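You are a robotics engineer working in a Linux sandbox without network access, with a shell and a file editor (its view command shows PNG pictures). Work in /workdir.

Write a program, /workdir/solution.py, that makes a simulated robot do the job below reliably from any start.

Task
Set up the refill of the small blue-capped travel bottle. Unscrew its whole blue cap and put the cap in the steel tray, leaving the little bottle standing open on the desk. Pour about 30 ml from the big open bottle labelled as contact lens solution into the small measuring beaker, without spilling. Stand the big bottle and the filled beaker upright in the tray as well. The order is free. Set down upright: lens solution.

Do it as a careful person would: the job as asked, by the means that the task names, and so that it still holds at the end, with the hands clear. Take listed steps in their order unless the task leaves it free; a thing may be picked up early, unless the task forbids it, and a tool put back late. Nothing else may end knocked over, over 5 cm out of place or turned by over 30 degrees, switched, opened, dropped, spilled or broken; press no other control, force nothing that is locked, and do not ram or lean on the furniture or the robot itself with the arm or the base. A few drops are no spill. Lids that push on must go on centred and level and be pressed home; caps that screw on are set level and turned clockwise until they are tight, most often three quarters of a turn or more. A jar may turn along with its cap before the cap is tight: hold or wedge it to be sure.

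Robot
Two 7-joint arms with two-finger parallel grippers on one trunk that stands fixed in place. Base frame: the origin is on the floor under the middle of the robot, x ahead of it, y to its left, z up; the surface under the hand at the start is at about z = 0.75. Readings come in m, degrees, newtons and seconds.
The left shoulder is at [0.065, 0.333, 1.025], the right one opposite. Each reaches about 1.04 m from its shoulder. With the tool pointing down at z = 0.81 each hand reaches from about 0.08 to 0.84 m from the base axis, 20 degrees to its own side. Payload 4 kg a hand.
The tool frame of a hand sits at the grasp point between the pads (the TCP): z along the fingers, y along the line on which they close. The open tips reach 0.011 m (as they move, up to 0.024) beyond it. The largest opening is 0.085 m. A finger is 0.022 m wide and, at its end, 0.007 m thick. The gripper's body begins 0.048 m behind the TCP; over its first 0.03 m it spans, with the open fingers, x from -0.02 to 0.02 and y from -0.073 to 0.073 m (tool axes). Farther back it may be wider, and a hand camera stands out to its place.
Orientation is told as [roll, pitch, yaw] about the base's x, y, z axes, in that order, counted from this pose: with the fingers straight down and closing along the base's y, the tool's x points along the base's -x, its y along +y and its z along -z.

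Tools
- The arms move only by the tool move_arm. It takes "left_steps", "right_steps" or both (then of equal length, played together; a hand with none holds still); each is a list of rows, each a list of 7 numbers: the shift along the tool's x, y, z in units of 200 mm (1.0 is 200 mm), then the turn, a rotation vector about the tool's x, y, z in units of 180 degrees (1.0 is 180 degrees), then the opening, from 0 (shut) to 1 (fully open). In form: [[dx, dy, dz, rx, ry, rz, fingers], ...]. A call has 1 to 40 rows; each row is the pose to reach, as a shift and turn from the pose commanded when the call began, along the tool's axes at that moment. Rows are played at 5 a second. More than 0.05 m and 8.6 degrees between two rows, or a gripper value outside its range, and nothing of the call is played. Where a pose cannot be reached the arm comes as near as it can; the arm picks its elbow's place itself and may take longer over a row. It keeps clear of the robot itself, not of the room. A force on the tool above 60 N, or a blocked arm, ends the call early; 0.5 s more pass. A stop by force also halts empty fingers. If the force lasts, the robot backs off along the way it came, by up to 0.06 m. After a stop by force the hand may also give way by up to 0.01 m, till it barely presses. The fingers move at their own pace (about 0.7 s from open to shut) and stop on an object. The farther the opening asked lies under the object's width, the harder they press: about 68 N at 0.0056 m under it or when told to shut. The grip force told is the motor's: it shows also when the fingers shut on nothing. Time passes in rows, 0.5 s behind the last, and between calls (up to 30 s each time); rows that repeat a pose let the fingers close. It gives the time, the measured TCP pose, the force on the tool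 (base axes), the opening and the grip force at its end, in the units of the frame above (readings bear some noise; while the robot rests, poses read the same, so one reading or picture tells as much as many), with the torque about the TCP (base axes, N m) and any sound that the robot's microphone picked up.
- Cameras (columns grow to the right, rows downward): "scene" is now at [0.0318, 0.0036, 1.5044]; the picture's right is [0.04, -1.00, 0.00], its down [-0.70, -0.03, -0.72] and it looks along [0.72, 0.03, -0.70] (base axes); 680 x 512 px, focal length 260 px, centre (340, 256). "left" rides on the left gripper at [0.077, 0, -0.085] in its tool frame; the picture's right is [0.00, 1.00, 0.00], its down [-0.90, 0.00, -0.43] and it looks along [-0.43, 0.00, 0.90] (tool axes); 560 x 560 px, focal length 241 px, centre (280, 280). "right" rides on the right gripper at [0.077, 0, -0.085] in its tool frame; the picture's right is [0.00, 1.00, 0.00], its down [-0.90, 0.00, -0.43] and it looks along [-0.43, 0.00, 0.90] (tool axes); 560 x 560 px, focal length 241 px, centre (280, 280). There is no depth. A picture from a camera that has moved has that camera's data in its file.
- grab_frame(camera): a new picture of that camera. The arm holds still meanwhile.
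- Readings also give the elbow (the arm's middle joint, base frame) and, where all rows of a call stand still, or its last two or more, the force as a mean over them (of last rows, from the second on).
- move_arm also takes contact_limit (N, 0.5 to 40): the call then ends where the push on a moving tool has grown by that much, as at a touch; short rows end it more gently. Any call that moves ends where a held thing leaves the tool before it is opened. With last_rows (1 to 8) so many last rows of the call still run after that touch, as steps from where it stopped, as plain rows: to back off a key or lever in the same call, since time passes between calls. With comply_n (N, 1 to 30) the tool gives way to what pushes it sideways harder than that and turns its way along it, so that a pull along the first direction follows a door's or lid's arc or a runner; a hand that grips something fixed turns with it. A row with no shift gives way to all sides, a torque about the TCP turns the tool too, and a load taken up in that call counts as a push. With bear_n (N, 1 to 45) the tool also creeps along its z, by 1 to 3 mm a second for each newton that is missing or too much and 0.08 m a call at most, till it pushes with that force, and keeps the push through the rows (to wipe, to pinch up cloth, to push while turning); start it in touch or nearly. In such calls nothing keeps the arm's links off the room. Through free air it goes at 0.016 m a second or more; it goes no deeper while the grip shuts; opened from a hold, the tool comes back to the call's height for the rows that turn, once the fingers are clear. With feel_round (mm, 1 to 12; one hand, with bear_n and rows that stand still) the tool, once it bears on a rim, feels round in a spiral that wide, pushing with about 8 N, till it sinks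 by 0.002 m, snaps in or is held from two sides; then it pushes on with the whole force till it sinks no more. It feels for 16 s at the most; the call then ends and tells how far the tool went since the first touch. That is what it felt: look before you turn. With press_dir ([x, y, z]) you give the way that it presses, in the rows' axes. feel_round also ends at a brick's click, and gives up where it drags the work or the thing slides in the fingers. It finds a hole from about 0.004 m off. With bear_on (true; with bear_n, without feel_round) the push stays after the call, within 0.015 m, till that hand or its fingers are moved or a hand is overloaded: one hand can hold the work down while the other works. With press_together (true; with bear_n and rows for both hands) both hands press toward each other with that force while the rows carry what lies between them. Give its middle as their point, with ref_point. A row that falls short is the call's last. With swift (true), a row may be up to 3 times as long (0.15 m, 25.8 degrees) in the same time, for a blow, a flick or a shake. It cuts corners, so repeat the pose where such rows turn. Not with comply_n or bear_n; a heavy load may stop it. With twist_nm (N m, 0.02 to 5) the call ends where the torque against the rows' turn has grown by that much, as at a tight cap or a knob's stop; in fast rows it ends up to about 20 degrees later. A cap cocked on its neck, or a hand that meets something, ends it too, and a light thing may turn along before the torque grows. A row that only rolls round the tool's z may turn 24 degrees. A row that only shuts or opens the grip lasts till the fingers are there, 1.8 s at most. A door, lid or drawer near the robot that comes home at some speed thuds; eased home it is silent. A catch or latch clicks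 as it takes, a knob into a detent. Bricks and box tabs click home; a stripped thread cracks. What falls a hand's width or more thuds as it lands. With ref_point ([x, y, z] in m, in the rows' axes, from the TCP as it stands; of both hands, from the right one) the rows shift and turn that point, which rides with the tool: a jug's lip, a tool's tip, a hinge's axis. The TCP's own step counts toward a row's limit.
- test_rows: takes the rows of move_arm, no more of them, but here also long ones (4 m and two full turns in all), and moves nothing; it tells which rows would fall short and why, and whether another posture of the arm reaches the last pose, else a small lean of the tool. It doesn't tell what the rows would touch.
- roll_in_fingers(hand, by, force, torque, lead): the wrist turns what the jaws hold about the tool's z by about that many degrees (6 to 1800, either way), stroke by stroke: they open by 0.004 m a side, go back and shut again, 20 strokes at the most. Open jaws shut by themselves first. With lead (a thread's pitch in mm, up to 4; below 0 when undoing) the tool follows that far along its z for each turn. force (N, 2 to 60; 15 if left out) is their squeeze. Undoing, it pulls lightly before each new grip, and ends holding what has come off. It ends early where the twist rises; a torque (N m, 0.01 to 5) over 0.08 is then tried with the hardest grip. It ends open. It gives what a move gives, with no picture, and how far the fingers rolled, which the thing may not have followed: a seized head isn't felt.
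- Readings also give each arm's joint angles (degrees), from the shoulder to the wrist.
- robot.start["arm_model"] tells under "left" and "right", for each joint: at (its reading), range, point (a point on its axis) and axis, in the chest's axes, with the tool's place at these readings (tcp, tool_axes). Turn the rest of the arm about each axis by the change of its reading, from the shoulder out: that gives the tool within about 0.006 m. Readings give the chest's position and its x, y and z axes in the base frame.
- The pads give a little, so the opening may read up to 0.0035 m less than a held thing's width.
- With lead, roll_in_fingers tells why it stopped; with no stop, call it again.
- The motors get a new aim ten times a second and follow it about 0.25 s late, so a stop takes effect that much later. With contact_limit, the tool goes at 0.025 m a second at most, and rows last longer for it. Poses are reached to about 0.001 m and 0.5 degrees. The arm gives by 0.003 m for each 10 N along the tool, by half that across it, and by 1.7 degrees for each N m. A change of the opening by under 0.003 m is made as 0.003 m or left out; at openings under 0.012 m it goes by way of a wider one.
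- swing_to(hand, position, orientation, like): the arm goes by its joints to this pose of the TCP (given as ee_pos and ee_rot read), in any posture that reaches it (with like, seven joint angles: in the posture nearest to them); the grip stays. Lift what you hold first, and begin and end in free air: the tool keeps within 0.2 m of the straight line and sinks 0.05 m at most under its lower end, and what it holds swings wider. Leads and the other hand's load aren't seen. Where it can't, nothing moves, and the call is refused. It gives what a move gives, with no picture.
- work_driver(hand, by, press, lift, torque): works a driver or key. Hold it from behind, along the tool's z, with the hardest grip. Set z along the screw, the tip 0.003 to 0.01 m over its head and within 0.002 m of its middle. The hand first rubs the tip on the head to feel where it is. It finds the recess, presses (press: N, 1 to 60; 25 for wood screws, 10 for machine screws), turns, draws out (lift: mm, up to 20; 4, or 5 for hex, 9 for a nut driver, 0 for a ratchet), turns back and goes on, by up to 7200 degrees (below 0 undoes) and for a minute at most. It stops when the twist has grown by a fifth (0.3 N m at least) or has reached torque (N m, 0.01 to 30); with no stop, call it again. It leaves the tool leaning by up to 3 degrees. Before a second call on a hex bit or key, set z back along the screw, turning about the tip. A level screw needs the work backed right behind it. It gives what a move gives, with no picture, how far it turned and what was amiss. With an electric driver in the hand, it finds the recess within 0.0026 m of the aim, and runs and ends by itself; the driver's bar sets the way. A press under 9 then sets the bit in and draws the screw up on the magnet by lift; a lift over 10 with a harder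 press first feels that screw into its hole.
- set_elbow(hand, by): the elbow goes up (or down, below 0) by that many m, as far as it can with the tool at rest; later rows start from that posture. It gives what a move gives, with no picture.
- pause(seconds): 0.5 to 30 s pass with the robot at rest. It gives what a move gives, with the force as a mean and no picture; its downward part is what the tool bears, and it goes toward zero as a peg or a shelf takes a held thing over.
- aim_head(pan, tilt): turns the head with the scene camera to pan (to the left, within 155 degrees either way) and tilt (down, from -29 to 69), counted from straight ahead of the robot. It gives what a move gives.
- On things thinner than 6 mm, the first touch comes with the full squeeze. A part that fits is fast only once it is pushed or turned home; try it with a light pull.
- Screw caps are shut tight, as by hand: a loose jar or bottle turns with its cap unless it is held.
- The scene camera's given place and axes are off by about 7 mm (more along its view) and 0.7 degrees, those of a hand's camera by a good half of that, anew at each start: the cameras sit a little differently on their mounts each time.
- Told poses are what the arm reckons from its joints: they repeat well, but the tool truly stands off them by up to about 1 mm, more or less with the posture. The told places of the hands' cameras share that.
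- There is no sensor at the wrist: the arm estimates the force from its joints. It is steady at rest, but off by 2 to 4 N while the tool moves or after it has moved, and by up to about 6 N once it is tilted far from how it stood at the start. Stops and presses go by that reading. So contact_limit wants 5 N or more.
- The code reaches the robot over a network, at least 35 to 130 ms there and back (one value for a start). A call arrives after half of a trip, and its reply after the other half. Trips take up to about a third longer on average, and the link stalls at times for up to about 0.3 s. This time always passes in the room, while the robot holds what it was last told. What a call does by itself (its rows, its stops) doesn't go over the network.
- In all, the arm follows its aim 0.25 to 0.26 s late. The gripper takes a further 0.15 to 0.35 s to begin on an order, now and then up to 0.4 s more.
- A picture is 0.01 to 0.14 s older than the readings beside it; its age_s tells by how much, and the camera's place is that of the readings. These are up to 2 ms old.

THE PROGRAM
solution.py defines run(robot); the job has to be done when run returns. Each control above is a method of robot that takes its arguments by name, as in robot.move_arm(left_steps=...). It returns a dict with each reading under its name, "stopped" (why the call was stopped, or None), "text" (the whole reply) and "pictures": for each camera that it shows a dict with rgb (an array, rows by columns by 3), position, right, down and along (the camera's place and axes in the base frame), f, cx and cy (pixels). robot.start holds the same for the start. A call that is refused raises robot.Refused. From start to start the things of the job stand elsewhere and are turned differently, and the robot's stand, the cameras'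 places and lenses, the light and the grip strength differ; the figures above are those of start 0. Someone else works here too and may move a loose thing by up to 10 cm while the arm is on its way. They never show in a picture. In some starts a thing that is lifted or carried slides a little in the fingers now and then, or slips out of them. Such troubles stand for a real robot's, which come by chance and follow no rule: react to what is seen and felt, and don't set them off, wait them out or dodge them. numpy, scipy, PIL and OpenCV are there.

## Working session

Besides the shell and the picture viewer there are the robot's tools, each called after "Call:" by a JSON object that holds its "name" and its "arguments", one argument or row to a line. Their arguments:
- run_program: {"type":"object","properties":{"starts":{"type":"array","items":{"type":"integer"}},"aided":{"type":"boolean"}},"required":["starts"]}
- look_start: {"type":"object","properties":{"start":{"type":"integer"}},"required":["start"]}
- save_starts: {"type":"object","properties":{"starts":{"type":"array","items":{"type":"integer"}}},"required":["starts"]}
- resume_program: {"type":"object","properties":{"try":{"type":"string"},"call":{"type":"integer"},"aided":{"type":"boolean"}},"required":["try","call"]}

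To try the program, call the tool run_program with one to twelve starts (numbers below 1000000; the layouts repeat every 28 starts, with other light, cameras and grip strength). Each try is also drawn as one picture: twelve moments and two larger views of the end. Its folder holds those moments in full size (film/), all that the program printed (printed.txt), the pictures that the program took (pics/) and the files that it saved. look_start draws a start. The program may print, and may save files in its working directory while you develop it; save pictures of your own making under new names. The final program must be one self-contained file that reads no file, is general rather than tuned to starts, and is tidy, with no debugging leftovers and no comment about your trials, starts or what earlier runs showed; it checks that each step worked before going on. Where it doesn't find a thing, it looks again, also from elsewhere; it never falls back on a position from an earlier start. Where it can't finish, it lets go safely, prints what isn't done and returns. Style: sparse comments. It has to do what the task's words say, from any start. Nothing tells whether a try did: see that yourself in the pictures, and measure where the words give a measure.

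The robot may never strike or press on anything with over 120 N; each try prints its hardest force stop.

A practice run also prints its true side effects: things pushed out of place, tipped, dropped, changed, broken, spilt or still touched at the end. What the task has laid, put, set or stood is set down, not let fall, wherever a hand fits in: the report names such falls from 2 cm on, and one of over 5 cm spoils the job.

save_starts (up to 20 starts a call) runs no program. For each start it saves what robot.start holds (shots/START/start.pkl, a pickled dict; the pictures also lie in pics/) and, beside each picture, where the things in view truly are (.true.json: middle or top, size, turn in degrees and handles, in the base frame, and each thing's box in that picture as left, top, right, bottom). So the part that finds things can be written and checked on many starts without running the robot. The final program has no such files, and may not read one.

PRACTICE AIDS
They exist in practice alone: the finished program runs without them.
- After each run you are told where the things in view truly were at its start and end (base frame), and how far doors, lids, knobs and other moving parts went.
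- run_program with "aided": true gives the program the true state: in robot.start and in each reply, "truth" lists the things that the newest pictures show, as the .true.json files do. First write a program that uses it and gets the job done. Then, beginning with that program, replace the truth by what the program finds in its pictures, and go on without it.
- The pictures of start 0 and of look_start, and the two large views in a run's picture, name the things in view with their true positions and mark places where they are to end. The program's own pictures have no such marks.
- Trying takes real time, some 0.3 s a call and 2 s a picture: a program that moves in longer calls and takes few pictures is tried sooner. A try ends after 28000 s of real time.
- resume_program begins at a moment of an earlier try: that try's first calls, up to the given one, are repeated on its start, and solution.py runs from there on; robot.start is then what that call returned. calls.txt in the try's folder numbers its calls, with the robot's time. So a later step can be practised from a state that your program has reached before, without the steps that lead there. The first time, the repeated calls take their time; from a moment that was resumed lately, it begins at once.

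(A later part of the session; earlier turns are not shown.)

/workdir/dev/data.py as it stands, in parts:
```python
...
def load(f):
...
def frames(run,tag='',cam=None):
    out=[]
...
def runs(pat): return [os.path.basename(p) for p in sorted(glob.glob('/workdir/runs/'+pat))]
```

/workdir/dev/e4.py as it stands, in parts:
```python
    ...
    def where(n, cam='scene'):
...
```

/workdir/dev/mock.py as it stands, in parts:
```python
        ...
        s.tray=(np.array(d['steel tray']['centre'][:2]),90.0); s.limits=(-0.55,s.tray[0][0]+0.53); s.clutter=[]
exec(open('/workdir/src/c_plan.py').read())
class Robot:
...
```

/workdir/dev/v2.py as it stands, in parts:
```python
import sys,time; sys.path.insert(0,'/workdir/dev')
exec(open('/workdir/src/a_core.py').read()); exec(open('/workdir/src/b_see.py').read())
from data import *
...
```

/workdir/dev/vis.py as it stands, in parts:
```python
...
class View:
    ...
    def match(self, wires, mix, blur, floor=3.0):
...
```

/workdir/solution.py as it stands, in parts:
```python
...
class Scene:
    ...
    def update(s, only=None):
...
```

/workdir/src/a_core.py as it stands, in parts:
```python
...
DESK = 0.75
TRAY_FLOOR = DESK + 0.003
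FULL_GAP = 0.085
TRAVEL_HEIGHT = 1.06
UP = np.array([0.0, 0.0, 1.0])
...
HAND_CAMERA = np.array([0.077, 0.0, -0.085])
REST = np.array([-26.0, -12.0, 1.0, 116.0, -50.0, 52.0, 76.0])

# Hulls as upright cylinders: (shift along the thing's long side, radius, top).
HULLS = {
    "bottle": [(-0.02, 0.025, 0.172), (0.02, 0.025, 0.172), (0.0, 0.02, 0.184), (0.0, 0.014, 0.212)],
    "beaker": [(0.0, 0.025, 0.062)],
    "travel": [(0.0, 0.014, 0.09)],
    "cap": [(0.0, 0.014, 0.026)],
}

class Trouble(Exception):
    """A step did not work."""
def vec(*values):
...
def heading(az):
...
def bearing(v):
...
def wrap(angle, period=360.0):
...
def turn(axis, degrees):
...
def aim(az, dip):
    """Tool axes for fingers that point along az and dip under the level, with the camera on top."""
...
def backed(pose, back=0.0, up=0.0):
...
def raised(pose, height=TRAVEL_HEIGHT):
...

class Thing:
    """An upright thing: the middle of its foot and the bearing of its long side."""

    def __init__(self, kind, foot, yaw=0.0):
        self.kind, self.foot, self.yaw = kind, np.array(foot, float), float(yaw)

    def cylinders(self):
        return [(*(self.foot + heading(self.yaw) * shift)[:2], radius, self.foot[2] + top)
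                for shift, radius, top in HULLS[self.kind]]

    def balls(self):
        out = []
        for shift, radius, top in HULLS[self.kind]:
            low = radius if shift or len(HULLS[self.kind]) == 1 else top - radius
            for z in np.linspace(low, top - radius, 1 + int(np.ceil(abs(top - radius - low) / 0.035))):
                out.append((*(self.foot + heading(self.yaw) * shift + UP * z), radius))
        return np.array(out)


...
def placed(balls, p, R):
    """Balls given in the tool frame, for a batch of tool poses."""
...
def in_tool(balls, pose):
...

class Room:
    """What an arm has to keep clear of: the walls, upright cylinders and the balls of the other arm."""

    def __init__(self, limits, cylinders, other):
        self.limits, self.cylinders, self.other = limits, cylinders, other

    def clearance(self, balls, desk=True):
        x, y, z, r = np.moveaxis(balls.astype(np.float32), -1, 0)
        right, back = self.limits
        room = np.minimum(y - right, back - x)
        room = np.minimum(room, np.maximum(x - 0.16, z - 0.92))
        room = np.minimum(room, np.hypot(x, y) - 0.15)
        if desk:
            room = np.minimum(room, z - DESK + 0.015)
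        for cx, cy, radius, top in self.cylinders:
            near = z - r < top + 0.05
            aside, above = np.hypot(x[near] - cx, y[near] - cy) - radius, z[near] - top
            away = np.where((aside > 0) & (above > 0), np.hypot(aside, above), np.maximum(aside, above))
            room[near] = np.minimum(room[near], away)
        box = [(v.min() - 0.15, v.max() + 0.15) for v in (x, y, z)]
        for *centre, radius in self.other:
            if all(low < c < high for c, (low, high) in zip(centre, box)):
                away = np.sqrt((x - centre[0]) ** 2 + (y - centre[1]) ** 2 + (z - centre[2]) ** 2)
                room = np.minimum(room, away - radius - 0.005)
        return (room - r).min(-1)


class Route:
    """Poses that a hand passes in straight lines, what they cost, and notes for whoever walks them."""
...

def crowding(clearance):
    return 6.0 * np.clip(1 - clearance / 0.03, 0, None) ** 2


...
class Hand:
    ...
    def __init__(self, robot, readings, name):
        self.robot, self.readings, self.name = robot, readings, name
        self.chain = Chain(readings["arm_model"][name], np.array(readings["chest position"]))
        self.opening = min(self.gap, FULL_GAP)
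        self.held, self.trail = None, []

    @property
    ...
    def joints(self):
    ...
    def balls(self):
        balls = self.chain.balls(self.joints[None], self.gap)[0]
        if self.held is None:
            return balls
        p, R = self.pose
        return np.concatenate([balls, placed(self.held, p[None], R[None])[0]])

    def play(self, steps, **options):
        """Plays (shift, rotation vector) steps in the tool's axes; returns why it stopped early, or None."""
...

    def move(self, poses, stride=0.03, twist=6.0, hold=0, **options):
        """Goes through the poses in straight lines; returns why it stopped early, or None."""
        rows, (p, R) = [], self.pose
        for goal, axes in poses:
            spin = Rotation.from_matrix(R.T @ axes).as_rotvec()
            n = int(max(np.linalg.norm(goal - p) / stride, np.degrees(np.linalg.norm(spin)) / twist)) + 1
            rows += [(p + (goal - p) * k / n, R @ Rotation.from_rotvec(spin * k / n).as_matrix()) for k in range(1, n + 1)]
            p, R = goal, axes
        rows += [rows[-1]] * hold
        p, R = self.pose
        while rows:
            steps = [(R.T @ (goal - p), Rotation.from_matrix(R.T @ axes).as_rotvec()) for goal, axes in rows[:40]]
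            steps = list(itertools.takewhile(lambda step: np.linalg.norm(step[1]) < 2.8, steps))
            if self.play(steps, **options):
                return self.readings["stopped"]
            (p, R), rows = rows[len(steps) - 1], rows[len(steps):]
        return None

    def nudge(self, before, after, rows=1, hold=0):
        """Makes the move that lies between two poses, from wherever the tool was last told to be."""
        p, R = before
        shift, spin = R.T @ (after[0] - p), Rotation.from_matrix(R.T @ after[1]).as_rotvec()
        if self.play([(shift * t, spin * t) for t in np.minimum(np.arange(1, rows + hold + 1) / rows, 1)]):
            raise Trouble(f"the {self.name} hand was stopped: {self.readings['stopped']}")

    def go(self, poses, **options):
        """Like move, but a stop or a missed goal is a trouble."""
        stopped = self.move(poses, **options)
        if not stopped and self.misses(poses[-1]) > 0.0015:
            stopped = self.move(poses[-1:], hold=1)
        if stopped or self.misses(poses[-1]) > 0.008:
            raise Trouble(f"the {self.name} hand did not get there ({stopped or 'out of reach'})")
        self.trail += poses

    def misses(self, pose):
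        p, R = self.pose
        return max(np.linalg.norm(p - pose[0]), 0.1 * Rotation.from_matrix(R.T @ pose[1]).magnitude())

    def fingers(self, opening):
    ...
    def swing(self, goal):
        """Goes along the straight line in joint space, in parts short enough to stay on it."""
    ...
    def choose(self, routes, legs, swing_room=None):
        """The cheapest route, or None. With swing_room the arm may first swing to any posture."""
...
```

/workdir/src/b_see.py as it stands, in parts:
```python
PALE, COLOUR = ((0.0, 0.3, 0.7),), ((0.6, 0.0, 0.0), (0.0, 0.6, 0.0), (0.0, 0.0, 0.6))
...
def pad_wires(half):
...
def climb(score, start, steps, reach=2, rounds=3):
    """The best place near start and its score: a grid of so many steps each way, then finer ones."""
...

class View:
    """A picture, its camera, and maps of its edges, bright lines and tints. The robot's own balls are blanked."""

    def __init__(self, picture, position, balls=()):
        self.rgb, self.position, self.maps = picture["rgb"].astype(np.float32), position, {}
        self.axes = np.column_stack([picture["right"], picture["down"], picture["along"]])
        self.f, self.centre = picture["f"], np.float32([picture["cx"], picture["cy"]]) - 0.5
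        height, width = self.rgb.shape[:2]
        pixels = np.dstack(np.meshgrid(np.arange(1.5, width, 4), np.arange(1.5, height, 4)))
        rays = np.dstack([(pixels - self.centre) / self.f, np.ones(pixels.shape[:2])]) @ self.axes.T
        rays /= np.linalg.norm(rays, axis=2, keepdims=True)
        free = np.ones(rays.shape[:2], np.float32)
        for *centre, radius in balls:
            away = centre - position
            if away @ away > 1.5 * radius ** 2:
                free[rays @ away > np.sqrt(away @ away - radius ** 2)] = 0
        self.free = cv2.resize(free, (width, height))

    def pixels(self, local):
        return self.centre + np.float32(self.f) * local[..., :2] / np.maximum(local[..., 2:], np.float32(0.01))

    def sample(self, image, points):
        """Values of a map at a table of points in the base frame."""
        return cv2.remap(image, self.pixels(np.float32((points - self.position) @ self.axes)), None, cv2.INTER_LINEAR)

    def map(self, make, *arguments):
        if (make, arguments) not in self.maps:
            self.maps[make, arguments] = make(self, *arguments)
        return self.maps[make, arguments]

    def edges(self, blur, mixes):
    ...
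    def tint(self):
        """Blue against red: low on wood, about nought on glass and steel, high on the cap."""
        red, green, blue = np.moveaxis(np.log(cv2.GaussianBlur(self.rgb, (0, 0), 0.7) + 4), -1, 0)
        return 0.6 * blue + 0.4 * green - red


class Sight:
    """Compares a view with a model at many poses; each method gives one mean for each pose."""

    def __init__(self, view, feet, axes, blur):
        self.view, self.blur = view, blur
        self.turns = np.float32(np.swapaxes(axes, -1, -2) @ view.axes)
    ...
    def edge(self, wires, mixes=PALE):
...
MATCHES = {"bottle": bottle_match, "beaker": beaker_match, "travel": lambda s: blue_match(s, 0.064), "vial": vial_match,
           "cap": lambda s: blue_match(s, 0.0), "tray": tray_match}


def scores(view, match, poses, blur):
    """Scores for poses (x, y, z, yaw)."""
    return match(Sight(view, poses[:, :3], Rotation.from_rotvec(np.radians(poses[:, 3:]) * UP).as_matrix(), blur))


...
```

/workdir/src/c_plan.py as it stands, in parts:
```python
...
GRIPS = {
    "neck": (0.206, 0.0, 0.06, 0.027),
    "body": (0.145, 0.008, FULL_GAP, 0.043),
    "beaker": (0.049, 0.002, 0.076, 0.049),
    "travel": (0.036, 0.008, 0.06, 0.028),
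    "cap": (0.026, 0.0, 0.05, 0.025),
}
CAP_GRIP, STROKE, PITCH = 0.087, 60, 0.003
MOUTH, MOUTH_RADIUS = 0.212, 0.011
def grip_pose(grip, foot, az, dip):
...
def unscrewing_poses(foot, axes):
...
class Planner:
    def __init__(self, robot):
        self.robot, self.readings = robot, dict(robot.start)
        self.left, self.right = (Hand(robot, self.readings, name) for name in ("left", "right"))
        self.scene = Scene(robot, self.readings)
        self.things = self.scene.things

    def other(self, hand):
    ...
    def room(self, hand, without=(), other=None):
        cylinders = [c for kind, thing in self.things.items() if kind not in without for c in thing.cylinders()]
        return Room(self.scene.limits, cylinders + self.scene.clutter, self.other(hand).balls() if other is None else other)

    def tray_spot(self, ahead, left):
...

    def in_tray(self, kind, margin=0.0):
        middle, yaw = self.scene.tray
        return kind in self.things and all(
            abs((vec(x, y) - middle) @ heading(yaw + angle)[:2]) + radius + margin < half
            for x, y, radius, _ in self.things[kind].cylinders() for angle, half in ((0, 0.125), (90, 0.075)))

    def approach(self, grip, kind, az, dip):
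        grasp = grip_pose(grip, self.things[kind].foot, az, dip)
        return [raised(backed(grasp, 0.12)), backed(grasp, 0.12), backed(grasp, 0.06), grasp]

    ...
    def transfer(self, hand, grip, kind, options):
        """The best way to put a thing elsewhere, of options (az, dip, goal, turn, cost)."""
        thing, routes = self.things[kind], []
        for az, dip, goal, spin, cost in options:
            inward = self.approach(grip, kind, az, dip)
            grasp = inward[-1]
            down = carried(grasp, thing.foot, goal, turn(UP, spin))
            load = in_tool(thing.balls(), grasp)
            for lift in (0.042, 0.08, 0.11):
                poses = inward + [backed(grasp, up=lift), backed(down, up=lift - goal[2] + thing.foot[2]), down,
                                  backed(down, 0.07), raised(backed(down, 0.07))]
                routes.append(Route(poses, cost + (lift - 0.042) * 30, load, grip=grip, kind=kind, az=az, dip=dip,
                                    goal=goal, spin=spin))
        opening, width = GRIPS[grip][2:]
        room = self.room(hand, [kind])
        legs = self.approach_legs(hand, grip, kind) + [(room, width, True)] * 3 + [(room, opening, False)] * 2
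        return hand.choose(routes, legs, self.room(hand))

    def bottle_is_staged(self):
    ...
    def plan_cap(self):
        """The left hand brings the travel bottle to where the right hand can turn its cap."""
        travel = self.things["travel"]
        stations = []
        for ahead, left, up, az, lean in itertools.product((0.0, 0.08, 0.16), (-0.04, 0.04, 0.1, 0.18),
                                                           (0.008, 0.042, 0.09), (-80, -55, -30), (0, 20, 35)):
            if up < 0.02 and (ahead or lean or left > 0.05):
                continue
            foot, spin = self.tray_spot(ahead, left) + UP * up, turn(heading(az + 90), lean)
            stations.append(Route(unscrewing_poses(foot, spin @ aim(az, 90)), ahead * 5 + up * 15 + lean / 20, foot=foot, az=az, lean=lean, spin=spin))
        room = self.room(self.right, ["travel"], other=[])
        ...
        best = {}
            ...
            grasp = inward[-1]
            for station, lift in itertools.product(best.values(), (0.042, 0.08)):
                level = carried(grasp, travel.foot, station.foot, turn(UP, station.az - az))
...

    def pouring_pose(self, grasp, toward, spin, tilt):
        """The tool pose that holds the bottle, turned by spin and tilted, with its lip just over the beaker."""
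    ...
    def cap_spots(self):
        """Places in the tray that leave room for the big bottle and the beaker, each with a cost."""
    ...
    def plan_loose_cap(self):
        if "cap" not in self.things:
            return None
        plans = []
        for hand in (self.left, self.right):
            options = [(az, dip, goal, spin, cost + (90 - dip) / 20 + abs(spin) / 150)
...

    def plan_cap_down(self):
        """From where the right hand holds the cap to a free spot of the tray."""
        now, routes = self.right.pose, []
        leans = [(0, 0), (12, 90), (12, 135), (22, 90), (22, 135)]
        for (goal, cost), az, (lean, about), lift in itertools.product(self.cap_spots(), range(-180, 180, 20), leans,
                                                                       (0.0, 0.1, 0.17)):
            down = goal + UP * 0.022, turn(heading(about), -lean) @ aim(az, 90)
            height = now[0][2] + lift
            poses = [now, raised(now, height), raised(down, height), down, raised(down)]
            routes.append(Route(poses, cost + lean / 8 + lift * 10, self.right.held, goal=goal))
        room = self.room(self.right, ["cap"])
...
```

View /workdir/v/a.png

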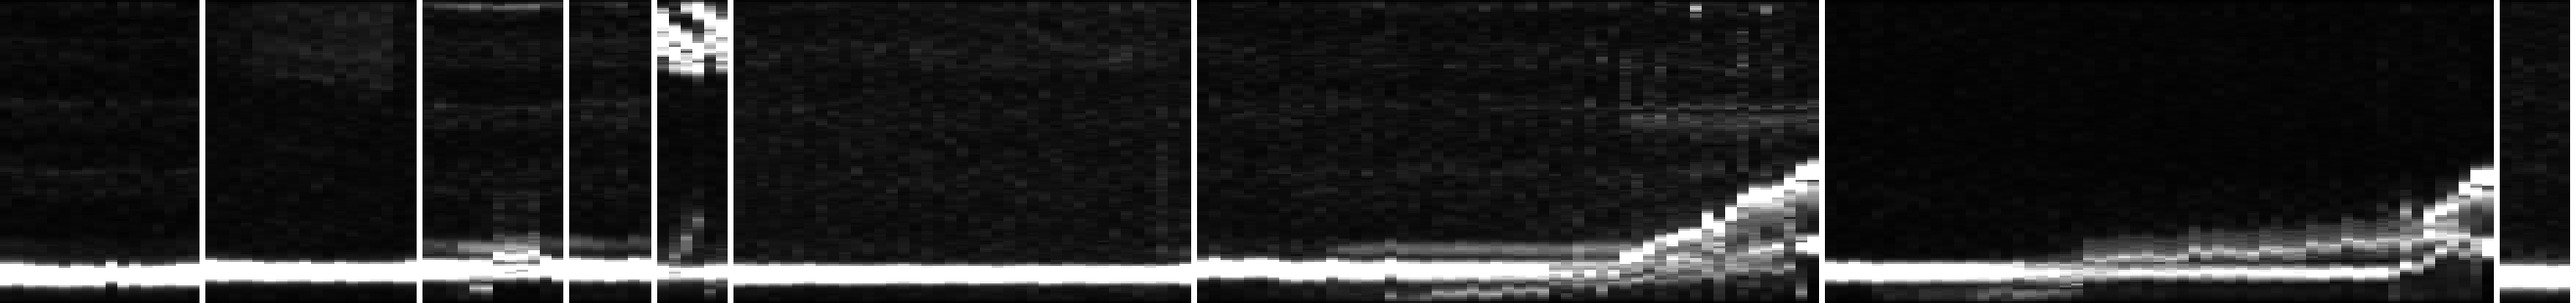

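```bash
cd /workdir; cp -r src src_old; python3 - <<'E'
s=open('src/a_core.py').read()
s=s.replace('''    "travel": [(0.0, 0.014, 0.09)],
''','''    "travel": [(0.0, 0.014, 0.09)],
    "vial": [(0.0, 0.014, 0.08)],
''')
s=s.replace('''# Hulls as upright cylinders: (shift along the thing's long side, radius, top).''','''# Hulls as upright cylinders: (shift along the thing's long side, radius, top).
# The travel bottle is called vial once its cap is off.''')
s=s.replace('''        self.kind, self.foot, self.yaw = kind, np.array(foot, float), float(yaw)
''','''        self.kind, self.foot, self.yaw = kind, np.array(foot, float), float(yaw)
        self.height = HULLS[kind][-1][2]
''')
s=s.replace('''class Room:
    """What an arm has to keep clear of: the walls, upright cylinders and the balls of the other arm."""

    def __init__(self, limits, cylinders, other):
        self.limits, self.cylinders, self.other = limits, cylinders, other

    def clearance(self, balls, desk=True):
        x, y, z, r = np.moveaxis(balls.astype(np.float32), -1, 0)
        right, back = self.limits
        room = np.minimum(y - right, back - x)
        room = np.minimum(room, np.maximum(x - 0.16, z - 0.92))
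''','''class Relief:
    """Distances to the walls and to what lies about, from a map of heights over the desk."""

    def __init__(self, grid, heights):
        self.origin, self.step = grid[0, 0], 2 * (grid[1, 0, 0] - grid[0, 0, 0])
        heights = ndimage.maximum_filter(heights, 2)[::2, ::2, None]
        self.field = np.float32(ndimage.distance_transform_edt(np.arange(0, 0.36, self.step) >= heights, self.step))

    def distance(self, points):
        cells = np.clip(np.int32((points - self.origin) / self.step + 0.5), 0, np.array(self.field.shape) - 1)
        return self.field[cells[..., 0], cells[..., 1], cells[..., 2]]


class Room:
    """What an arm has to keep clear of: the trunk, a relief, upright cylinders and the balls of the other arm."""

    def __init__(self, relief, cylinders, other):
        self.relief, self.cylinders, self.other = relief, cylinders, other

    def clearance(self, balls, desk=True):
        x, y, z, r = np.moveaxis(balls.astype(np.float32), -1, 0)
        room = np.minimum(self.relief.distance(balls[..., :3]), np.maximum(x - 0.16, z - 0.92))
''')
s=s.replace('''def crowding(clearance):''','''class Hold:
    """A thing in the fingers: its place in the tool frame, how far off that it is seen, and the way it came."""

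    def __init__(self, thing, grasp, opening):
        self.thing, self.opening, self.trail = thing, opening, [grasp]
        self.foot, self.axes = (thing.foot - grasp[0]) @ grasp[1], grasp[1].T @ turn(UP, thing.yaw)
        self.balls, self.offset, self.first_offset = in_tool(thing.balls(), grasp), np.zeros(3), np.zeros(3)

    def corrected(self, pose):
        return pose[0] - pose[1] @ self.offset, pose[1]


def crowding(clearance):''')
s=s.replace('''        self.held, self.trail = None, []
''','''        self.hold = None
''')
s=s.replace('''        if self.held is None:
            return balls
        p, R = self.pose
        return np.concatenate([balls, placed(self.held, p[None], R[None])[0]])''','''        if not self.hold:
            return balls
        p, R = self.pose
        return np.concatenate([balls, placed(self.hold.balls, p[None], R[None])[0]])''')
s=s.replace('''    def move(self, poses, stride=0.03, twist=6.0, hold=0, **options):
        """Goes through the poses in straight lines; returns why it stopped early, or None."""
        rows, (p, R) = [], self.pose
        for goal, axes in poses:
            spin = Rotation.from_matrix(R.T @ axes).as_rotvec()
            n = int(max(np.linalg.norm(goal - p) / stride, np.degrees(np.linalg.norm(spin)) / twist)) + 1
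            rows += [(p + (goal - p) * k / n, R @ Rotation.from_rotvec(spin * k / n).as_matrix()) for k in range(1, n + 1)]
            p, R = goal, axes
        rows += [rows[-1]] * hold
        p, R = self.pose
        while rows:
            steps = [(R.T @ (goal - p), Rotation.from_matrix(R.T @ axes).as_rotvec()) for goal, axes in rows[:40]]
            steps = list(itertools.takewhile(lambda step: np.linalg.norm(step[1]) < 2.8, steps))
            if self.play(steps, **options):
                return self.readings["stopped"]
            (p, R), rows = rows[len(steps) - 1], rows[len(steps):]
        return None

    def nudge(self, before, after, rows=1, hold=0):
        """Makes the move that lies between two poses, from wherever the tool was last told to be."""
        p, R = before
        shift, spin = R.T @ (after[0] - p), Rotation.from_matrix(R.T @ after[1]).as_rotvec()
        if self.play([(shift * t, spin * t) for t in np.minimum(np.arange(1, rows + hold + 1) / rows, 1)]):
            raise Trouble(f"the {self.name} hand was stopped: {self.readings['stopped']}")
''','''    def move(self, poses, stride=0.03, twist=6.0, linger=0, **options):
        """Goes through the poses in straight lines; returns why it stopped early, or None."""
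        at = self.pose
        rows = [row for leg in zip([at] + poses, poses) for row in between(*leg, stride, twist)] + poses[-1:] * linger
        while rows:
            steps = (step_between(at, row) for row in rows[:40])
            steps = list(itertools.takewhile(lambda step: np.linalg.norm(step[1]) < 2.8, steps))
            if self.play(steps, **options):
                return self.readings["stopped"]
            at, rows = rows[len(steps) - 1], rows[len(steps):]
        return None

    def trace(self, start, rows):
        """Plays the poses as they lie from start, beginning wherever the tool was last told to be."""
        if self.play([step_between(start, row) for row in rows]):
            raise Trouble(f"the {self.name} hand was stopped: {self.readings['stopped']}")
''')
s=s.replace("stopped = self.move(poses[-1:], hold=1)","stopped = self.move(poses[-1:], linger=1)")
s=s.replace('''        self.trail += poses

    def misses(self, pose):
        p, R = self.pose
        return max(np.linalg.norm(p - pose[0]), 0.1 * Rotation.from_matrix(R.T @ pose[1]).magnitude())''','''
    def misses(self, pose):
        shift, spin = step_between(self.pose, pose)
        return max(np.linalg.norm(shift), 0.1 * np.linalg.norm(spin))''')
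s=s.replace('''class Thing:
''','''def step_between(start, goal):
    """The shift and the rotation vector from one pose to another, in the axes of the first."""
    return (goal[0] - start[0]) @ start[1], Rotation.from_matrix(start[1].T @ goal[1]).as_rotvec()


def between(start, goal, stride, twist):
    """Evenly spaced poses after start and up to goal."""
    (p, R), (shift, spin) = start, step_between(start, goal)
    n = int(max(np.linalg.norm(shift) / stride, np.degrees(np.linalg.norm(spin)) / twist)) + 1
    return [(p + R @ shift * k / n, R @ Rotation.from_rotvec(spin * k / n).as_matrix()) for k in range(1, n + 1)]


class Thing:
''')
open('src/a_core.py','w').write(s)

s=open('src/b_see.py').read()
i,j=s.index('class View:'),s.index('    def pixels(self, local):')
s=s[:i]+'''class View:
    """A picture, its camera, and maps of its edges, bright lines and tints. What balls hide is blanked."""

    def __init__(self, picture, position, balls=()):
        self.rgb, self.position, self.maps = picture["rgb"].astype(np.float32), position, {}
        self.axes = np.column_stack([picture["right"], picture["down"], picture["along"]])
        self.f, self.centre = picture["f"], np.float32([picture["cx"], picture["cy"]]) - 0.5
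        self.free = self.past(balls)

    def past(self, balls):
        """One where the camera looks past all the balls, else nought."""
        height, width = self.rgb.shape[:2]
        pixels = np.dstack(np.meshgrid(np.arange(1.5, width, 4), np.arange(1.5, height, 4)))
        rays = np.dstack([(pixels - self.centre) / self.f, np.ones(pixels.shape[:2])]) @ self.axes.T
        rays /= np.linalg.norm(rays, axis=2, keepdims=True)
        free = np.ones(rays.shape[:2], np.float32)
        for *centre, radius in balls:
            away = centre - self.position
            if away @ away > 1.5 * radius ** 2:
                free[rays @ away > np.sqrt(away @ away - radius ** 2)] = 0
        return cv2.resize(free, (width, height))

'''+s[j:]
s=s.replace('''        return 0.6 * blue + 0.4 * green - red
''','''        return 0.6 * blue + 0.4 * green - red

    def spots(self):
        """One on small things that are not wood, else nought; wide glare doesn't count."""
        tint = self.map(View.tint)
        ground = cv2.morphologyEx(cv2.medianBlur(tint, 5), cv2.MORPH_OPEN, np.ones((27, 27), np.uint8))
        return np.float32((tint > -0.55) & (tint > cv2.blur(ground, (9, 9)) + 0.2))
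''')
i=s.index('def scores(view')
s=s[:i]+'''HELD_MATCHES = {"bottle": neck_match, "beaker": beaker_match, "travel": MATCHES["travel"]}


def scores(view, match, poses, blur):
    """Scores for poses (x, y, z, yaw)."""
    return match(Sight(view, poses[:, :3], Rotation.from_rotvec(np.radians(poses[:, 3:]) * UP).as_matrix(), blur))


def settle(view, match, pose, height, shifts, spins, reach):
    """Fits a model to a close view, by steps of these shifts and of these turns about its top.

    Returns how far the top went, the model's axes and the score.
    """
    foot, axes = pose
    shifts, spins = np.array(shifts), np.radians(np.reshape(spins, (-1, 3)))

    def place(amounts):
        turned = Rotation.from_rotvec(amounts[:, len(shifts):] @ spins).as_matrix() @ axes
        return foot + amounts[:, :len(shifts)] @ shifts + (axes[:, 2] - turned[:, :, 2]) * height, turned

    best, steps = np.zeros(len(reach)), np.ones(len(reach))
    best, _ = climb(lambda amounts: match(Sight(view, *place(amounts), 1.6)), best, steps, reach, 1)
    best, score = climb(lambda amounts: match(Sight(view, *place(amounts), 0.8)), best, steps / 2, 2, 3)
    return best[:len(shifts)] @ shifts, place(best[None])[1][0], score


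def wood_at(views, points):
    """Where any of the views shows bare wood."""
    return np.any([(view.sample(view.map(View.tint), points) < -0.55) & (view.sample(view.free, points) > 0.9)
                   for view in views], 0)


def search(views, match, grid, yaws, wanted, play):
    """Finds the wanted cell on which the views agree best, each with some play; gives each one's pose and score."""
    step = grid[1, 0, 0] - grid[0, 0, 0]
    disc = cv2.getStructuringElement(cv2.MORPH_ELLIPSE, (2 * round(play / step) + 1,) * 2)
    cells = cv2.dilate(np.uint8(wanted), disc) > 0
    if not cells.any():
        return np.zeros((len(views), 4)), np.zeros(len(views))
    maps = np.full((len(yaws), len(views), *cells.shape), -1, np.float32)
    for (i, yaw), (j, view) in itertools.product(enumerate(yaws), enumerate(views)):
        poses = np.column_stack([grid[cells], np.full(cells.sum(), yaw)])
        maps[i, j][cells] = np.concatenate([scores(view, match, part, 0.8)
                                            for part in np.array_split(poses, len(poses) // 4000 + 1)])
    agreed = np.array([np.mean([cv2.dilate(one, disc) for one in by_view], 0) for by_view in maps])
    i, row, column = np.unravel_index(np.where(wanted, agreed, -9).argmax(), agreed.shape)
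    close = np.linalg.norm(grid - grid[row, column], axis=2) <= play + step
    steps = (step / 2, step / 2, 0, np.ptp(yaws) / len(yaws) / 3)
    found = [climb(lambda poses: scores(view, match, poses, 0.6), (*grid[close][one[close].argmax()], yaws[i]), steps)
             for view, one in zip(views, maps[i])]
    return [np.array(part) for part in zip(*found)]


def blend(poses, weights):
    """The weighted mean of poses (x, y, z, yaw) whose yaws lie close."""
    return np.average(poses, 0, np.clip(weights, 0.01, None) ** 2)


CAMERAS = ("left", "right", "scene")
# For each thing: the height of a part that is not wood coloured, and the least scores from afar and from close by.
LOOKS = {"bottle": (0.02, 0.5, 0.5), "beaker": (0.03, 0.55, 0.5), "travel": (0.077, 0.62, 0.7),
         "vial": (0.03, 0.6, 0.68), "cap": (0.013, 0.5, 0.42)}


class Scene:
    """What the cameras have shown of the desk."""

    def __init__(self, robot, hands):
        self.robot, self.hands = robot, {hand.name: hand for hand in hands}
        self.mounts, self.head_shift = dict.fromkeys(self.hands, HAND_CAMERA), None
        self.kinds, self.things, self.tray = ["bottle", "beaker", "travel"], {}, None
        x, y = np.meshgrid(np.arange(0.28, 1.22, 0.004), np.arange(-0.72, 0.68, 0.004), indexing="ij")
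        self.grid, self.desk = np.dstack([x, y, np.full(x.shape, DESK)]), (x < 1.05) & (y > -0.5)
        self.walls = self.relief = Relief(self.grid, np.where(self.desk, (x > 0.4) * 0.215, np.inf))

    def view(self, camera, masked=True):
        picture = self.robot.grab_frame(camera=camera)["pictures"][camera]
        if camera in self.hands:
            p, R = self.hands[camera].pose
            position = p + R @ self.mounts[camera]
        else:
            position = np.array(picture["position"]) + (0 if self.head_shift is None else self.head_shift)
        return View(picture, position, [ball for hand in self.hands.values() for ball in hand.balls()] * masked)

    def calibrate(self, hand):
        """Finds where a hand's camera truly sits from the look of the open fingers."""
        view, (p, R), pads = self.view(hand.name, masked=False), hand.pose, pad_wires(hand.gap / 2)
        shift = np.zeros(3)
        for blur, step, reach, rounds in ((1.5, 0.002, 8, 1), (0.6, 0.0006, 3, 4)):
            shift, _ = climb(lambda shifts: Sight(view, p - shifts @ R.T, R, blur).edge(pads, COLOUR),
                             shift, [step] * 3, reach, rounds)
        self.mounts[hand.name] = self.mounts[hand.name] + shift

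    def over_tray(self, points, margin=0.0):
        middle, yaw = self.tray
        along, across = (np.abs((points[..., :2] - middle) @ heading(yaw + angle)[:2]) for angle in (0, 90))
        return (along < 0.135 + margin) & (across < 0.085 + margin)

    def floor_at(self, points):
        return np.where(self.over_tray(points), TRAY_FLOOR, DESK)

    def around(self, place, radius):
        return np.linalg.norm(self.grid[..., :2] - place[:2], axis=2) < radius

    def find_tray(self, views):
        """Looks where the tray was, then all over. The head's view, the last, is shifted to agree with the others."""
        bare = cv2.erode(np.uint8(~wood_at(views, self.grid)), np.ones((21, 21), np.uint8)) > 0
        tries = [(np.arange(0, 180, 7.5), bare & self.desk & self.around(vec(0.55, 0.0), 0.4))]
        if self.tray:
            tries.insert(0, (self.tray[1] + vec(-3, 0, 3), self.around(self.tray[0], 0.006)))
        for yaws, wanted in tries:
            poses, marks = search(views, tray_match, self.grid, yaws, wanted, 0.008 if len(yaws) == 3 else 0.02)
            note("tray", len(yaws), poses, marks)
            if marks.mean() > 0.72:
                pose = blend(poses, marks * [1, 1, self.head_shift is not None])
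                if self.head_shift is None:
                    self.head_shift = (pose - poses[-1])[:3]
                    views[-1].position = views[-1].position + self.head_shift
                self.tray = pose[:2], pose[3] % 180
                return True
        return False

    def tray_has_moved(self):
        view, (middle, yaw) = self.view("scene"), self.tray
        (_, here), (pose, best) = (climb(lambda poses: scores(view, tray_match, poses, 1.0), (*middle, DESK, yaw),
                                         (0.006, 0.006, 0, 6), reach) for reach in (1, (20, 20, 0, 3)))
        note("  tray check", here, best)
        if best > here + 0.15:
            self.tray = pose[:2], pose[3] % 180
        return best > here + 0.15

    def find(self, kind, views, reach=None):
        """Looks for a thing within reach of where it was, or all over the desk; notes where it stands."""
        height, least, _ = LOOKS[kind]
        grid, known = np.dstack([self.grid[..., :2], self.floor_at(self.grid)]), self.things.get(kind)
        yaws = np.arange(0, 180, 20.0) if kind == "bottle" else np.zeros(1)
        wanted = self.desk & (cv2.dilate(np.uint8(~wood_at(views, grid + UP * height)), None) > 0)
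        if reach:
            wanted = self.around(known.foot, reach)
        poses, marks = search(views, MATCHES[kind], grid, yaws, wanted, 0.01)
        note("find", kind, reach, blend(poses, marks), marks, marks.mean())
        if marks.mean() < least:
            return False
        pose = blend(poses, marks)
        if not known or np.linalg.norm(pose[:3] - known.foot) > 0.005 or abs(wrap(pose[3] - known.yaw, 180)) > 10:
            self.things[kind] = Thing(kind, pose[:3], pose[3])
        return True

    def survey(self, views):
        """Finds the tray and the things of the job; those that aren't seen are struck from the things."""
        if not self.find_tray(views):
            self.tray = None
            return
        for kind in self.kinds:
            reaches = [0.008] * (kind in self.things) + [None]
            if not any(self.find(kind, views, reach) for reach in reaches):
                self.things.pop(kind, None)

    def missing(self):
        return [kind for kind in self.kinds if kind not in self.things] + ["tray"] * (not self.tray)

    def map_room(self, views):
        """The wood ends at the walls; what two views show on it, and none denies, lies about."""
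        wood, x, y = wood_at(views, self.grid), self.grid[:, 0, 0], self.grid[0, :, 1]
        back = x[wood[:, np.abs(y) < 0.35].mean(1) > 0.3].max(initial=0.9)
        right = y[wood[(x > 0.6) & (x < back - 0.05)].mean(0) > 0.3].min(initial=-0.4)
        self.desk = (x[:, None] < back - 0.02) & (y > right)
        balls = [ball + [0, 0, 0, 0.008] for thing in self.things.values() for ball in thing.balls()]
        seen = [view.free * view.past(balls) for view in views]
        heights, column = np.zeros(wood.shape), ~self.over_tray(self.grid, 0.02) & (x[:, None] > self.tray[0][0] - 0.06)
        for height in np.arange(0.012, 0.1, 0.01):
            points = self.grid + UP * height
            sees = np.array([view.sample(mask, points) > 0.9 for view, mask in zip(views, seen)])
            shows = np.array([cv2.dilate(view.sample(view.map(View.spots), points), None) > 0.5 for view in views])
            column &= (sees.sum(0) >= 2) & (shows | ~sees).all(0)
            heights[column] = height
        self.walls, self.relief = (Relief(self.grid, np.where(self.desk, h, np.inf)) for h in (0.0, heights))
        self.heights = heights  # note(

    def look(self, kind, camera):
        """Whether a thing still stands about where it was, by a close view or else by the other cameras."""
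        thing = self.things[kind]
        spins = [UP * 4] * (kind == "bottle")
        shift, axes, score = settle(self.view(camera), MATCHES[kind], (thing.foot, turn(UP, thing.yaw)), 0.0,
                                    np.eye(3)[:2] * 0.002, spins, [8, 8] + [3] * len(spins))
        note("  look", kind, shift, score)
        if score < LOOKS[kind][2]:
            return self.find(kind, [self.view(other) for other in CAMERAS if other != camera], 0.008)
        self.things[kind] = Thing(kind, thing.foot + shift, bearing(axes[:, 0]))
        return True

    def see_hold(self, hand, view):
        """Notes how far off its place a held thing sits; False if that can't be seen."""
        hold, (p, R) = hand.hold, hand.pose
        if hold.thing.kind not in HELD_MATCHES:
            return False
        axes, closing = R @ hold.axes, R[:, 1]
        shifts = np.array([axes[:, 2], np.cross(closing, axes[:, 2]), closing / 2]) * 0.002
        fits = []
        for offset, reach in ((hold.offset, [2, 2, 1, 1]), (hold.axes[:, 2] * -0.02, [13, 3, 0, 3])):
            shift, _, score = settle(view, HELD_MATCHES[hold.thing.kind], (p + R @ (hold.foot + offset), axes),
                                     hold.thing.height, shifts, [closing * 3], reach)
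            fits.append((score - 0.1 * len(fits), offset + shift @ R))
        score, offset = max(fits, key=lambda fit: fit[0])
        note("  hold", hold.thing.kind, offset * 1000, fits[0][0], fits[1][0])
        if score > 0.38:
            hold.offset = offset
        return score > 0.38

    def centre_cap(self, camera, foot, axes):
        """The foot of the held travel bottle, as the camera over its cap sees it."""
        shift, _, score = settle(self.view(camera, masked=False), MATCHES["travel"], (foot, axes), 0.0,
                                 axes.T[:2] * 0.002, [], [4, 4])
        note("  cap seen", shift @ axes * 1000, score)
        if score < 0.45:
            raise Trouble("the cap is not under the hand")
        return foot + shift

    def gauge(self, view):
        """The millilitres in the beaker, from the highest level edge on its far wall. Notes where it stands."""
        beaker = self.things["beaker"]
        shift, _, score = settle(view, rim_match, (beaker.foot, np.eye(3)), 0.0, np.eye(3) * 0.0015, [], [7, 7, 2])
        if score < 0.55:
            raise Trouble("the beaker is not under the bottle")
        foot = beaker.foot + shift
        beaker.foot = vec(*foot[:2], beaker.foot[2])
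        heights = np.arange(-0.004, 0.046, 0.0004)
        angles = np.radians(bearing(foot - view.position) + np.linspace(-50, 50, 41))
        radii = 0.0194 + 0.065 * heights[:, None]
        wall = foot + np.dstack([radii * np.cos(angles), radii * np.sin(angles), heights[:, None] + 0 * angles])
        wall = np.log(view.sample(cv2.GaussianBlur(view.rgb, (0, 0), 0.6), wall) + 10)
        steps = np.percentile(np.linalg.norm(ndimage.gaussian_filter(wall, (2, 2, 0), (1, 0, 0)), axis=2), 40, axis=1)
        edges = (steps > 0.015) & (steps == ndimage.maximum_filter1d(steps, 9))
        depth = heights[edges].max(initial=0.002) - 0.002
        note("  gauge", shift * 1000, score, heights[edges] * 1000, steps[edges] * 5)
        return float(np.pi * (0.02 + 0.0325 * depth) ** 2 * depth * 1e6)
'''
s=s.replace('''"tray": tray_match}


HELD''','''"tray": tray_match}
HELD''').replace(''', "tray": tray_match}''','}')
open('src/b_see.py','w').write(s)

s=open('src/c_plan.py').read()
s=s.replace('Scene(robot, self.readings)','Scene(robot, (self.left, self.right))')
s=s.replace('''        return Room(self.scene.limits, cylinders + self.scene.clutter, self.other(hand).balls() if other is None else other)''','''        return Room(self.scene.relief, cylinders, self.other(hand).balls() if other is None else other)''')
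i,j=s.index('    def in_tray(self'),s.index('    def approach(self')
s=s[:i]+'''    def in_tray(self, kind):
        return kind in self.things and all(self.scene.over_tray(vec(x, y), -0.008 - radius)
                                           for x, y, radius, _ in self.things[kind].cylinders())

'''+s[j:]
s=s.replace("(0.042, 0.08, 0.11)","(LIFT, 0.08, 0.11)").replace("(lift - 0.042)","(lift - LIFT)").replace("(0.042, 0.08))","(LIFT, 0.08))")
s=s.replace("CAP_GRIP, STROKE, PITCH = 0.087, 60, 0.003","LIFT = 0.046\nCAP_GRIP, STROKE, PITCH = 0.087, 60, 0.003")
s=s.replace('''        if "cap" not in self.things:
            return None
        plans = []
''','''        plans = []
''')
s=s.replace('''        now, routes = self.right.pose, []
        leans = [(0, 0), (12, 90), (12, 135), (22, 90), (22, 135)]
        for (goal, cost), az, (lean, about), lift in itertools.product(self.cap_spots(), range(-180, 180, 20), leans,
                                                                       (0.0, 0.1, 0.17)):''','''        now, routes = self.right.pose, []
        spots = self.cap_spots() + [(self.tray_spot(ahead, left) - UP * (TRAY_FLOOR - DESK), 15.0)
                                    for ahead, left in ((0.0, -0.19), (0.14, -0.1))]
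        leans = [(0, 0), (12, 90), (12, 135), (22, 90), (22, 135)]
        for (goal, cost), az, (lean, about), lift in itertools.product(spots, range(-180, 180, 20), leans, (0.0, 0.1, 0.17)):''')
s=s.replace('"""From where the right hand holds the cap to a free spot of the tray."""','"""From where the right hand holds the cap to a free spot of the tray, or for want of one to the desk."""')
s=s.replace("self.right.held, goal=goal","self.right.hold.balls, goal=goal")
s=s.replace('''    def plan_cap_down(self):''','''    def plan_homecoming(self, kind, home):
        radial = bearing(self.things[kind].foot - self.left.chain.shoulder)
        options = [(az, dip, home, spin, abs(az - radial) / 80 + abs(spin) / 150)
                   for az in radial + np.arange(-60, 61, 12) for dip in (22, 32, 45) for spin in range(-60, 61, 20)]
        return self.transfer(self.left, "travel", kind, options)

    def plan_cap_down(self):''')
open('src/c_plan.py','w').write(s)
E
cat > src/d_job.py <<'E'


AMOUNT, READING_TILT, STEEPEST_TILT = 30.0, 78.0, 112.0
LOOKOUTS = ((0.5, 0.17, -30, 42), (0.7, 0.22, -20, 50))


class Job(Planner):
    def __init__(self, robot):
        super().__init__(robot)
        self.home, self.cap_is_laid, self.poured = None, False, 0.0

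    def rest(self, *hands):
        for hand in hands or (self.right, self.left):
            hand.reach(REST, self.room(hand))
            if hand.opening < FULL_GAP - 0.002:
                hand.fingers(FULL_GAP)

    def survey(self):
        """Looks over the desk from rest, and from nearer by while something is missing."""
        self.rest()
        views = [self.scene.view(camera) for camera in CAMERAS]
        self.scene.survey(views)
        for x, y, az, dip in LOOKOUTS:
            if self.scene.missing():
                nearer = []
                for hand, side in ((self.left, 1), (self.right, -1)):
                    resting = hand.pose
                    hand.move([(vec(x, side * y, 1.08), aim(side * az, dip))])
                    nearer.append(self.scene.view(hand.name))
                    hand.move([resting])
                self.scene.survey(nearer + [self.scene.view("scene")], again=True)
        if not self.scene.tray:
            raise Trouble("the tray is not to be seen")
        self.scene.map_room(views)

    def take(self, route):
        """Goes in with two close looks on the way, and grips; returns the pose of the grip."""
        hand, kind = route.hand, route.kind
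        opening, width = GRIPS[route.grip][2:]
        planned, grasp = self.things[kind].foot, route.poses[3]
        hand.fingers(opening)
        hand.swing(route.joints[0])
        for back in (0.12, 0.06):
            hand.go([backed(grasp, back)])
            if not self.scene.look(kind, hand.name) or np.linalg.norm(self.things[kind].foot - planned) > 0.015:
                raise Trouble(f"the {kind} is not where it was")
            grasp = grip_pose(route.grip, self.things[kind].foot, route.az, route.dip)
        hand.go([backed(grasp, 0.05), grasp], stride=0.005, contact_limit=8)
        hand.fingers(width - 0.007 if kind == "beaker" else 0.0)
        note("grip", route.grip, hand.gap, self.readings[hand.name + "_finger_force"], self.readings[hand.name + "_wrist_force"])
        if abs(hand.gap - width) > 0.005:
            raise Trouble(f"the {kind} is not between the fingers")
        thing = self.things[kind]
        hand.hold = Hold(Thing(kind, thing.foot, route.az if route.grip == "body" else thing.yaw), grasp, opening)
        self.scene.see_hold(hand, self.scene.view(hand.name, masked=False))
        hand.hold.first_offset = hand.hold.offset
        return grasp

    def check_hold(self, hand, view):
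        seen = self.scene.see_hold(hand, view)
        if np.linalg.norm(hand.hold.offset - hand.hold.first_offset) > 0.008:
            raise Trouble(f"the {hand.hold.thing.kind} has slid in the fingers")
        return seen

    def carry(self, hand, poses):
        """Goes through the poses, with a look at the held thing every so often."""
        for goal in poses:
            for pose in between(hand.hold.trail[-1], goal, 0.12, 50):
                hand.go([pose], stride=0.015, twist=3.5)
                hand.hold.trail.append(pose)
                self.check_hold(hand, self.scene.view(hand.name, masked=False))

    def set_down(self, hand, pose):
        """Lowers the held thing till it touches, and opens the fingers."""
        for _ in range(3):
            if not hand.move([backed(pose, up=0.008)], stride=0.005, contact_limit=8):
                hand.move([backed(pose, up=-0.01)], stride=0.002, contact_limit=8)
            note("down", (self.readings["stopped"] or "")[:70], hand.pose[0] - pose[0], self.readings[hand.name + "_wrist_force"], hand.gap)
            if hand.pose[0][2] < pose[0][2] + 0.018 or hand.gap < 0.012:
                break
        held = hand.gap > 0.012
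        hand.fingers(hand.hold.opening)
        hand.hold = None
        return held

    def put_back(self, hand):
        """Takes the held thing back by the way it came, allowing for what it slides."""
        hold = hand.hold
        while len(hold.trail) > 1:
            if hand.misses(hold.corrected(hold.trail[-1])) > 0.006:
                hand.go([hold.corrected(hold.trail[-1])], stride=0.015, twist=3.5)
                self.scene.see_hold(hand, self.scene.view(hand.name, masked=False))
            hold.trail.pop()
        self.set_down(hand, hold.corrected(hold.trail[0]))

    def withdraw(self, hand):
        hand.move([backed(hand.pose, 0.07)], stride=0.02)
        hand.move([raised(hand.pose)])

    def put(self, route):
        hand, kind = route.hand, route.kind
        grasp = self.take(route)
        self.carry(hand, [raised(grasp, route.poses[4][0][2])])
        if self.scene.tray_has_moved():
            raise Trouble("the tray is not where it was")
        self.carry(hand, route.poses[5:6])
        if self.scene.tray_has_moved():
            raise Trouble("the tray is not where it was")
        held = self.set_down(hand, route.poses[6])
        self.things[kind] = Thing(kind, route.goal, self.things[kind].yaw + route.spin)
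        self.cap_is_laid |= held and kind == "cap"
        hand.go(route.poses[7:8], stride=0.02)
        self.scene.look(kind, hand.name)
        hand.go(route.poses[8:])

    def cap_is_loose(self, pose):
        """Pulls lightly: a cap that is still on its thread draws the other hand along."""
        before, pulled = self.left.pose[0], backed(pose, 0.005)
        self.right.trace(pose, [backed(pose, 0.0025), pulled, pulled])
        loose = (before - self.left.pose[0]) @ pose[1][:, 2] < 0.0012
        note("  pull", (before - self.left.pose[0]) @ pose[1][:, 2] * 1000, self.right.gap)
        if not loose:
            self.right.trace(pulled, [pose])
        return loose

    def unscrew(self, foot, axes):
        """The right hand turns the cap off stroke by stroke, and ends holding it."""
        right, balls = self.right, self.left.balls()
        room = self.room(right, ["travel"], balls[np.linalg.norm(balls[:, :3] - self.left.pose[0], axis=1) > 0.14])
        route = right.choose([Route(unscrewing_poses(foot, axes))], [(room, 0.04, False)] * 5, self.room(right))
        if not route:
            raise Trouble("the right hand cannot get at the cap")
        right.fingers(0.045)
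        right.swing(route.joints[0])
        right.go(route.poses[1:2])
        self.check_hold(self.left, self.scene.view("left", masked=False))
        foot = foot + self.left.pose[1] @ self.left.hold.offset
        first, last = unscrewing_poses(self.scene.centre_cap("right", foot, axes * [-1, 1, -1]), axes)[2:4]
        right.go([first], stride=0.005, contact_limit=8)
        rise = PITCH * STROKE / 360
        for stroke in range(1, 16):
            right.fingers(0.0)
            if abs(right.gap - 0.024) > 0.005:
                raise Trouble("the cap is not between the fingers")
            right.trace(first, between(first, backed(last, rise), 1.0, 8.0))
            note("stroke", right.gap, (right.pose[0] - first[0]) * 1000, self.readings["right_wrist_force"], self.readings["right_moment"], self.left.pose[0])
            if stroke > 5 and self.cap_is_loose(last):
                stopped = right.move([backed(last, 0.06)], stride=0.003, contact_limit=7)
                note("off?", stopped, right.gap)
                if not stopped or right.gap < 0.012:
                    return
            right.fingers(0.035)
            right.go([backed(first, rise * min(stroke, 9))], twist=8)
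        raise Trouble("the cap does not come off")

    def lay_cap(self):
        right = self.right
        self.scene.tray_has_moved()
        down = self.plan_cap_down()
        if not down:
            raise Trouble("there is no room to lay the cap")
        note("cap down", down.cost, down.clear)
        right.hold.trail = [down.poses[3], down.poses[2]]
        right.go(down.poses[1:3] + [backed(down.poses[3], up=0.03)], stride=0.02)
        right.hold.trail.pop()
        self.cap_is_laid = self.set_down(right, down.poses[3])
        self.things["cap"] = Thing("cap", down.goal)
        right.go([backed(down.poses[3], up=0.06)], stride=0.015)
        self.scene.look("cap", "right")
        right.go(down.poses[4:])

    def uncap(self, route):
        left, right, station = self.left, self.right, route.station
        grasp = self.take(route)
        if self.home is None:
            self.home = self.things["travel"].foot
        self.carry(left, [raised(grasp, route.poses[4][0][2])] + route.poses[5:])
        foot = left.pose[0] + left.pose[1] @ left.hold.foot
        self.unscrew(foot, station.spin @ aim(station.az, 90))
        self.scene.kinds[-1:] = ["vial", "cap"]
        self.things["vial"] = left.hold.thing = Thing("vial", self.things.pop("travel").foot)
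        if right.gap < 0.012:
            raise Trouble("the cap has slipped out of the fingers")
        right.hold = Hold(Thing("cap", right.pose[0] - UP * 0.022), right.pose, 0.04)
        self.lay_cap()
        self.rest(right)
        self.put_back(left)
        left.go([backed(grasp, 0.06)], stride=0.015)
        self.scene.look("vial", "left")
        left.go([backed(grasp, 0.12), raised(backed(grasp, 0.12))])

    def read_beaker(self):
        view = self.scene.view("left", masked=False)
        self.poured = self.scene.gauge(view)
        if not self.check_hold(self.left, view):
            raise Trouble("the mouth of the bottle is not to be seen")

    def meter(self, at):
        """Tips the bottle over and back, a little farther each time, and reads the beaker in between."""
        left, tilt, gain = self.left, READING_TILT + 3, 0.0
        self.read_beaker()
        while self.poured < AMOUNT - 1.5:
            # A dose grows with the square of the tilt beyond the brim, and the brim recedes as the bottle empties.
            wanted = min(10.0, 0.9 * (AMOUNT - self.poured))
            tilt += min(1.7, gain / 16 + np.sqrt(wanted / 1.7) - np.sqrt(gain / 1.7))
            if tilt > STEEPEST_TILT:
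                raise Trouble("no more comes out of the bottle")
            start = left.hold.corrected(at(READING_TILT))
            if left.misses(start) > 0.002:
                left.go([start], stride=0.005)
            eased = (1 - np.cos(np.linspace(0, np.pi, 6 + int((tilt - READING_TILT) / 3))[1:])) / 2
            shares = [*eased, *[1.0] * 6, *(1 - eased), 0.0, 0.0]
            left.trace(start, [left.hold.corrected(at(READING_TILT + (tilt - READING_TILT) * t)) for t in shares])
            before = self.poured
            self.read_beaker()
            gain = max(self.poured - before, 0.0)
            note("DOSE %.2f -> %.1f" % (tilt, self.poured))

    def pour(self, route):
        grasp = self.take(route)

        def at(tilt):
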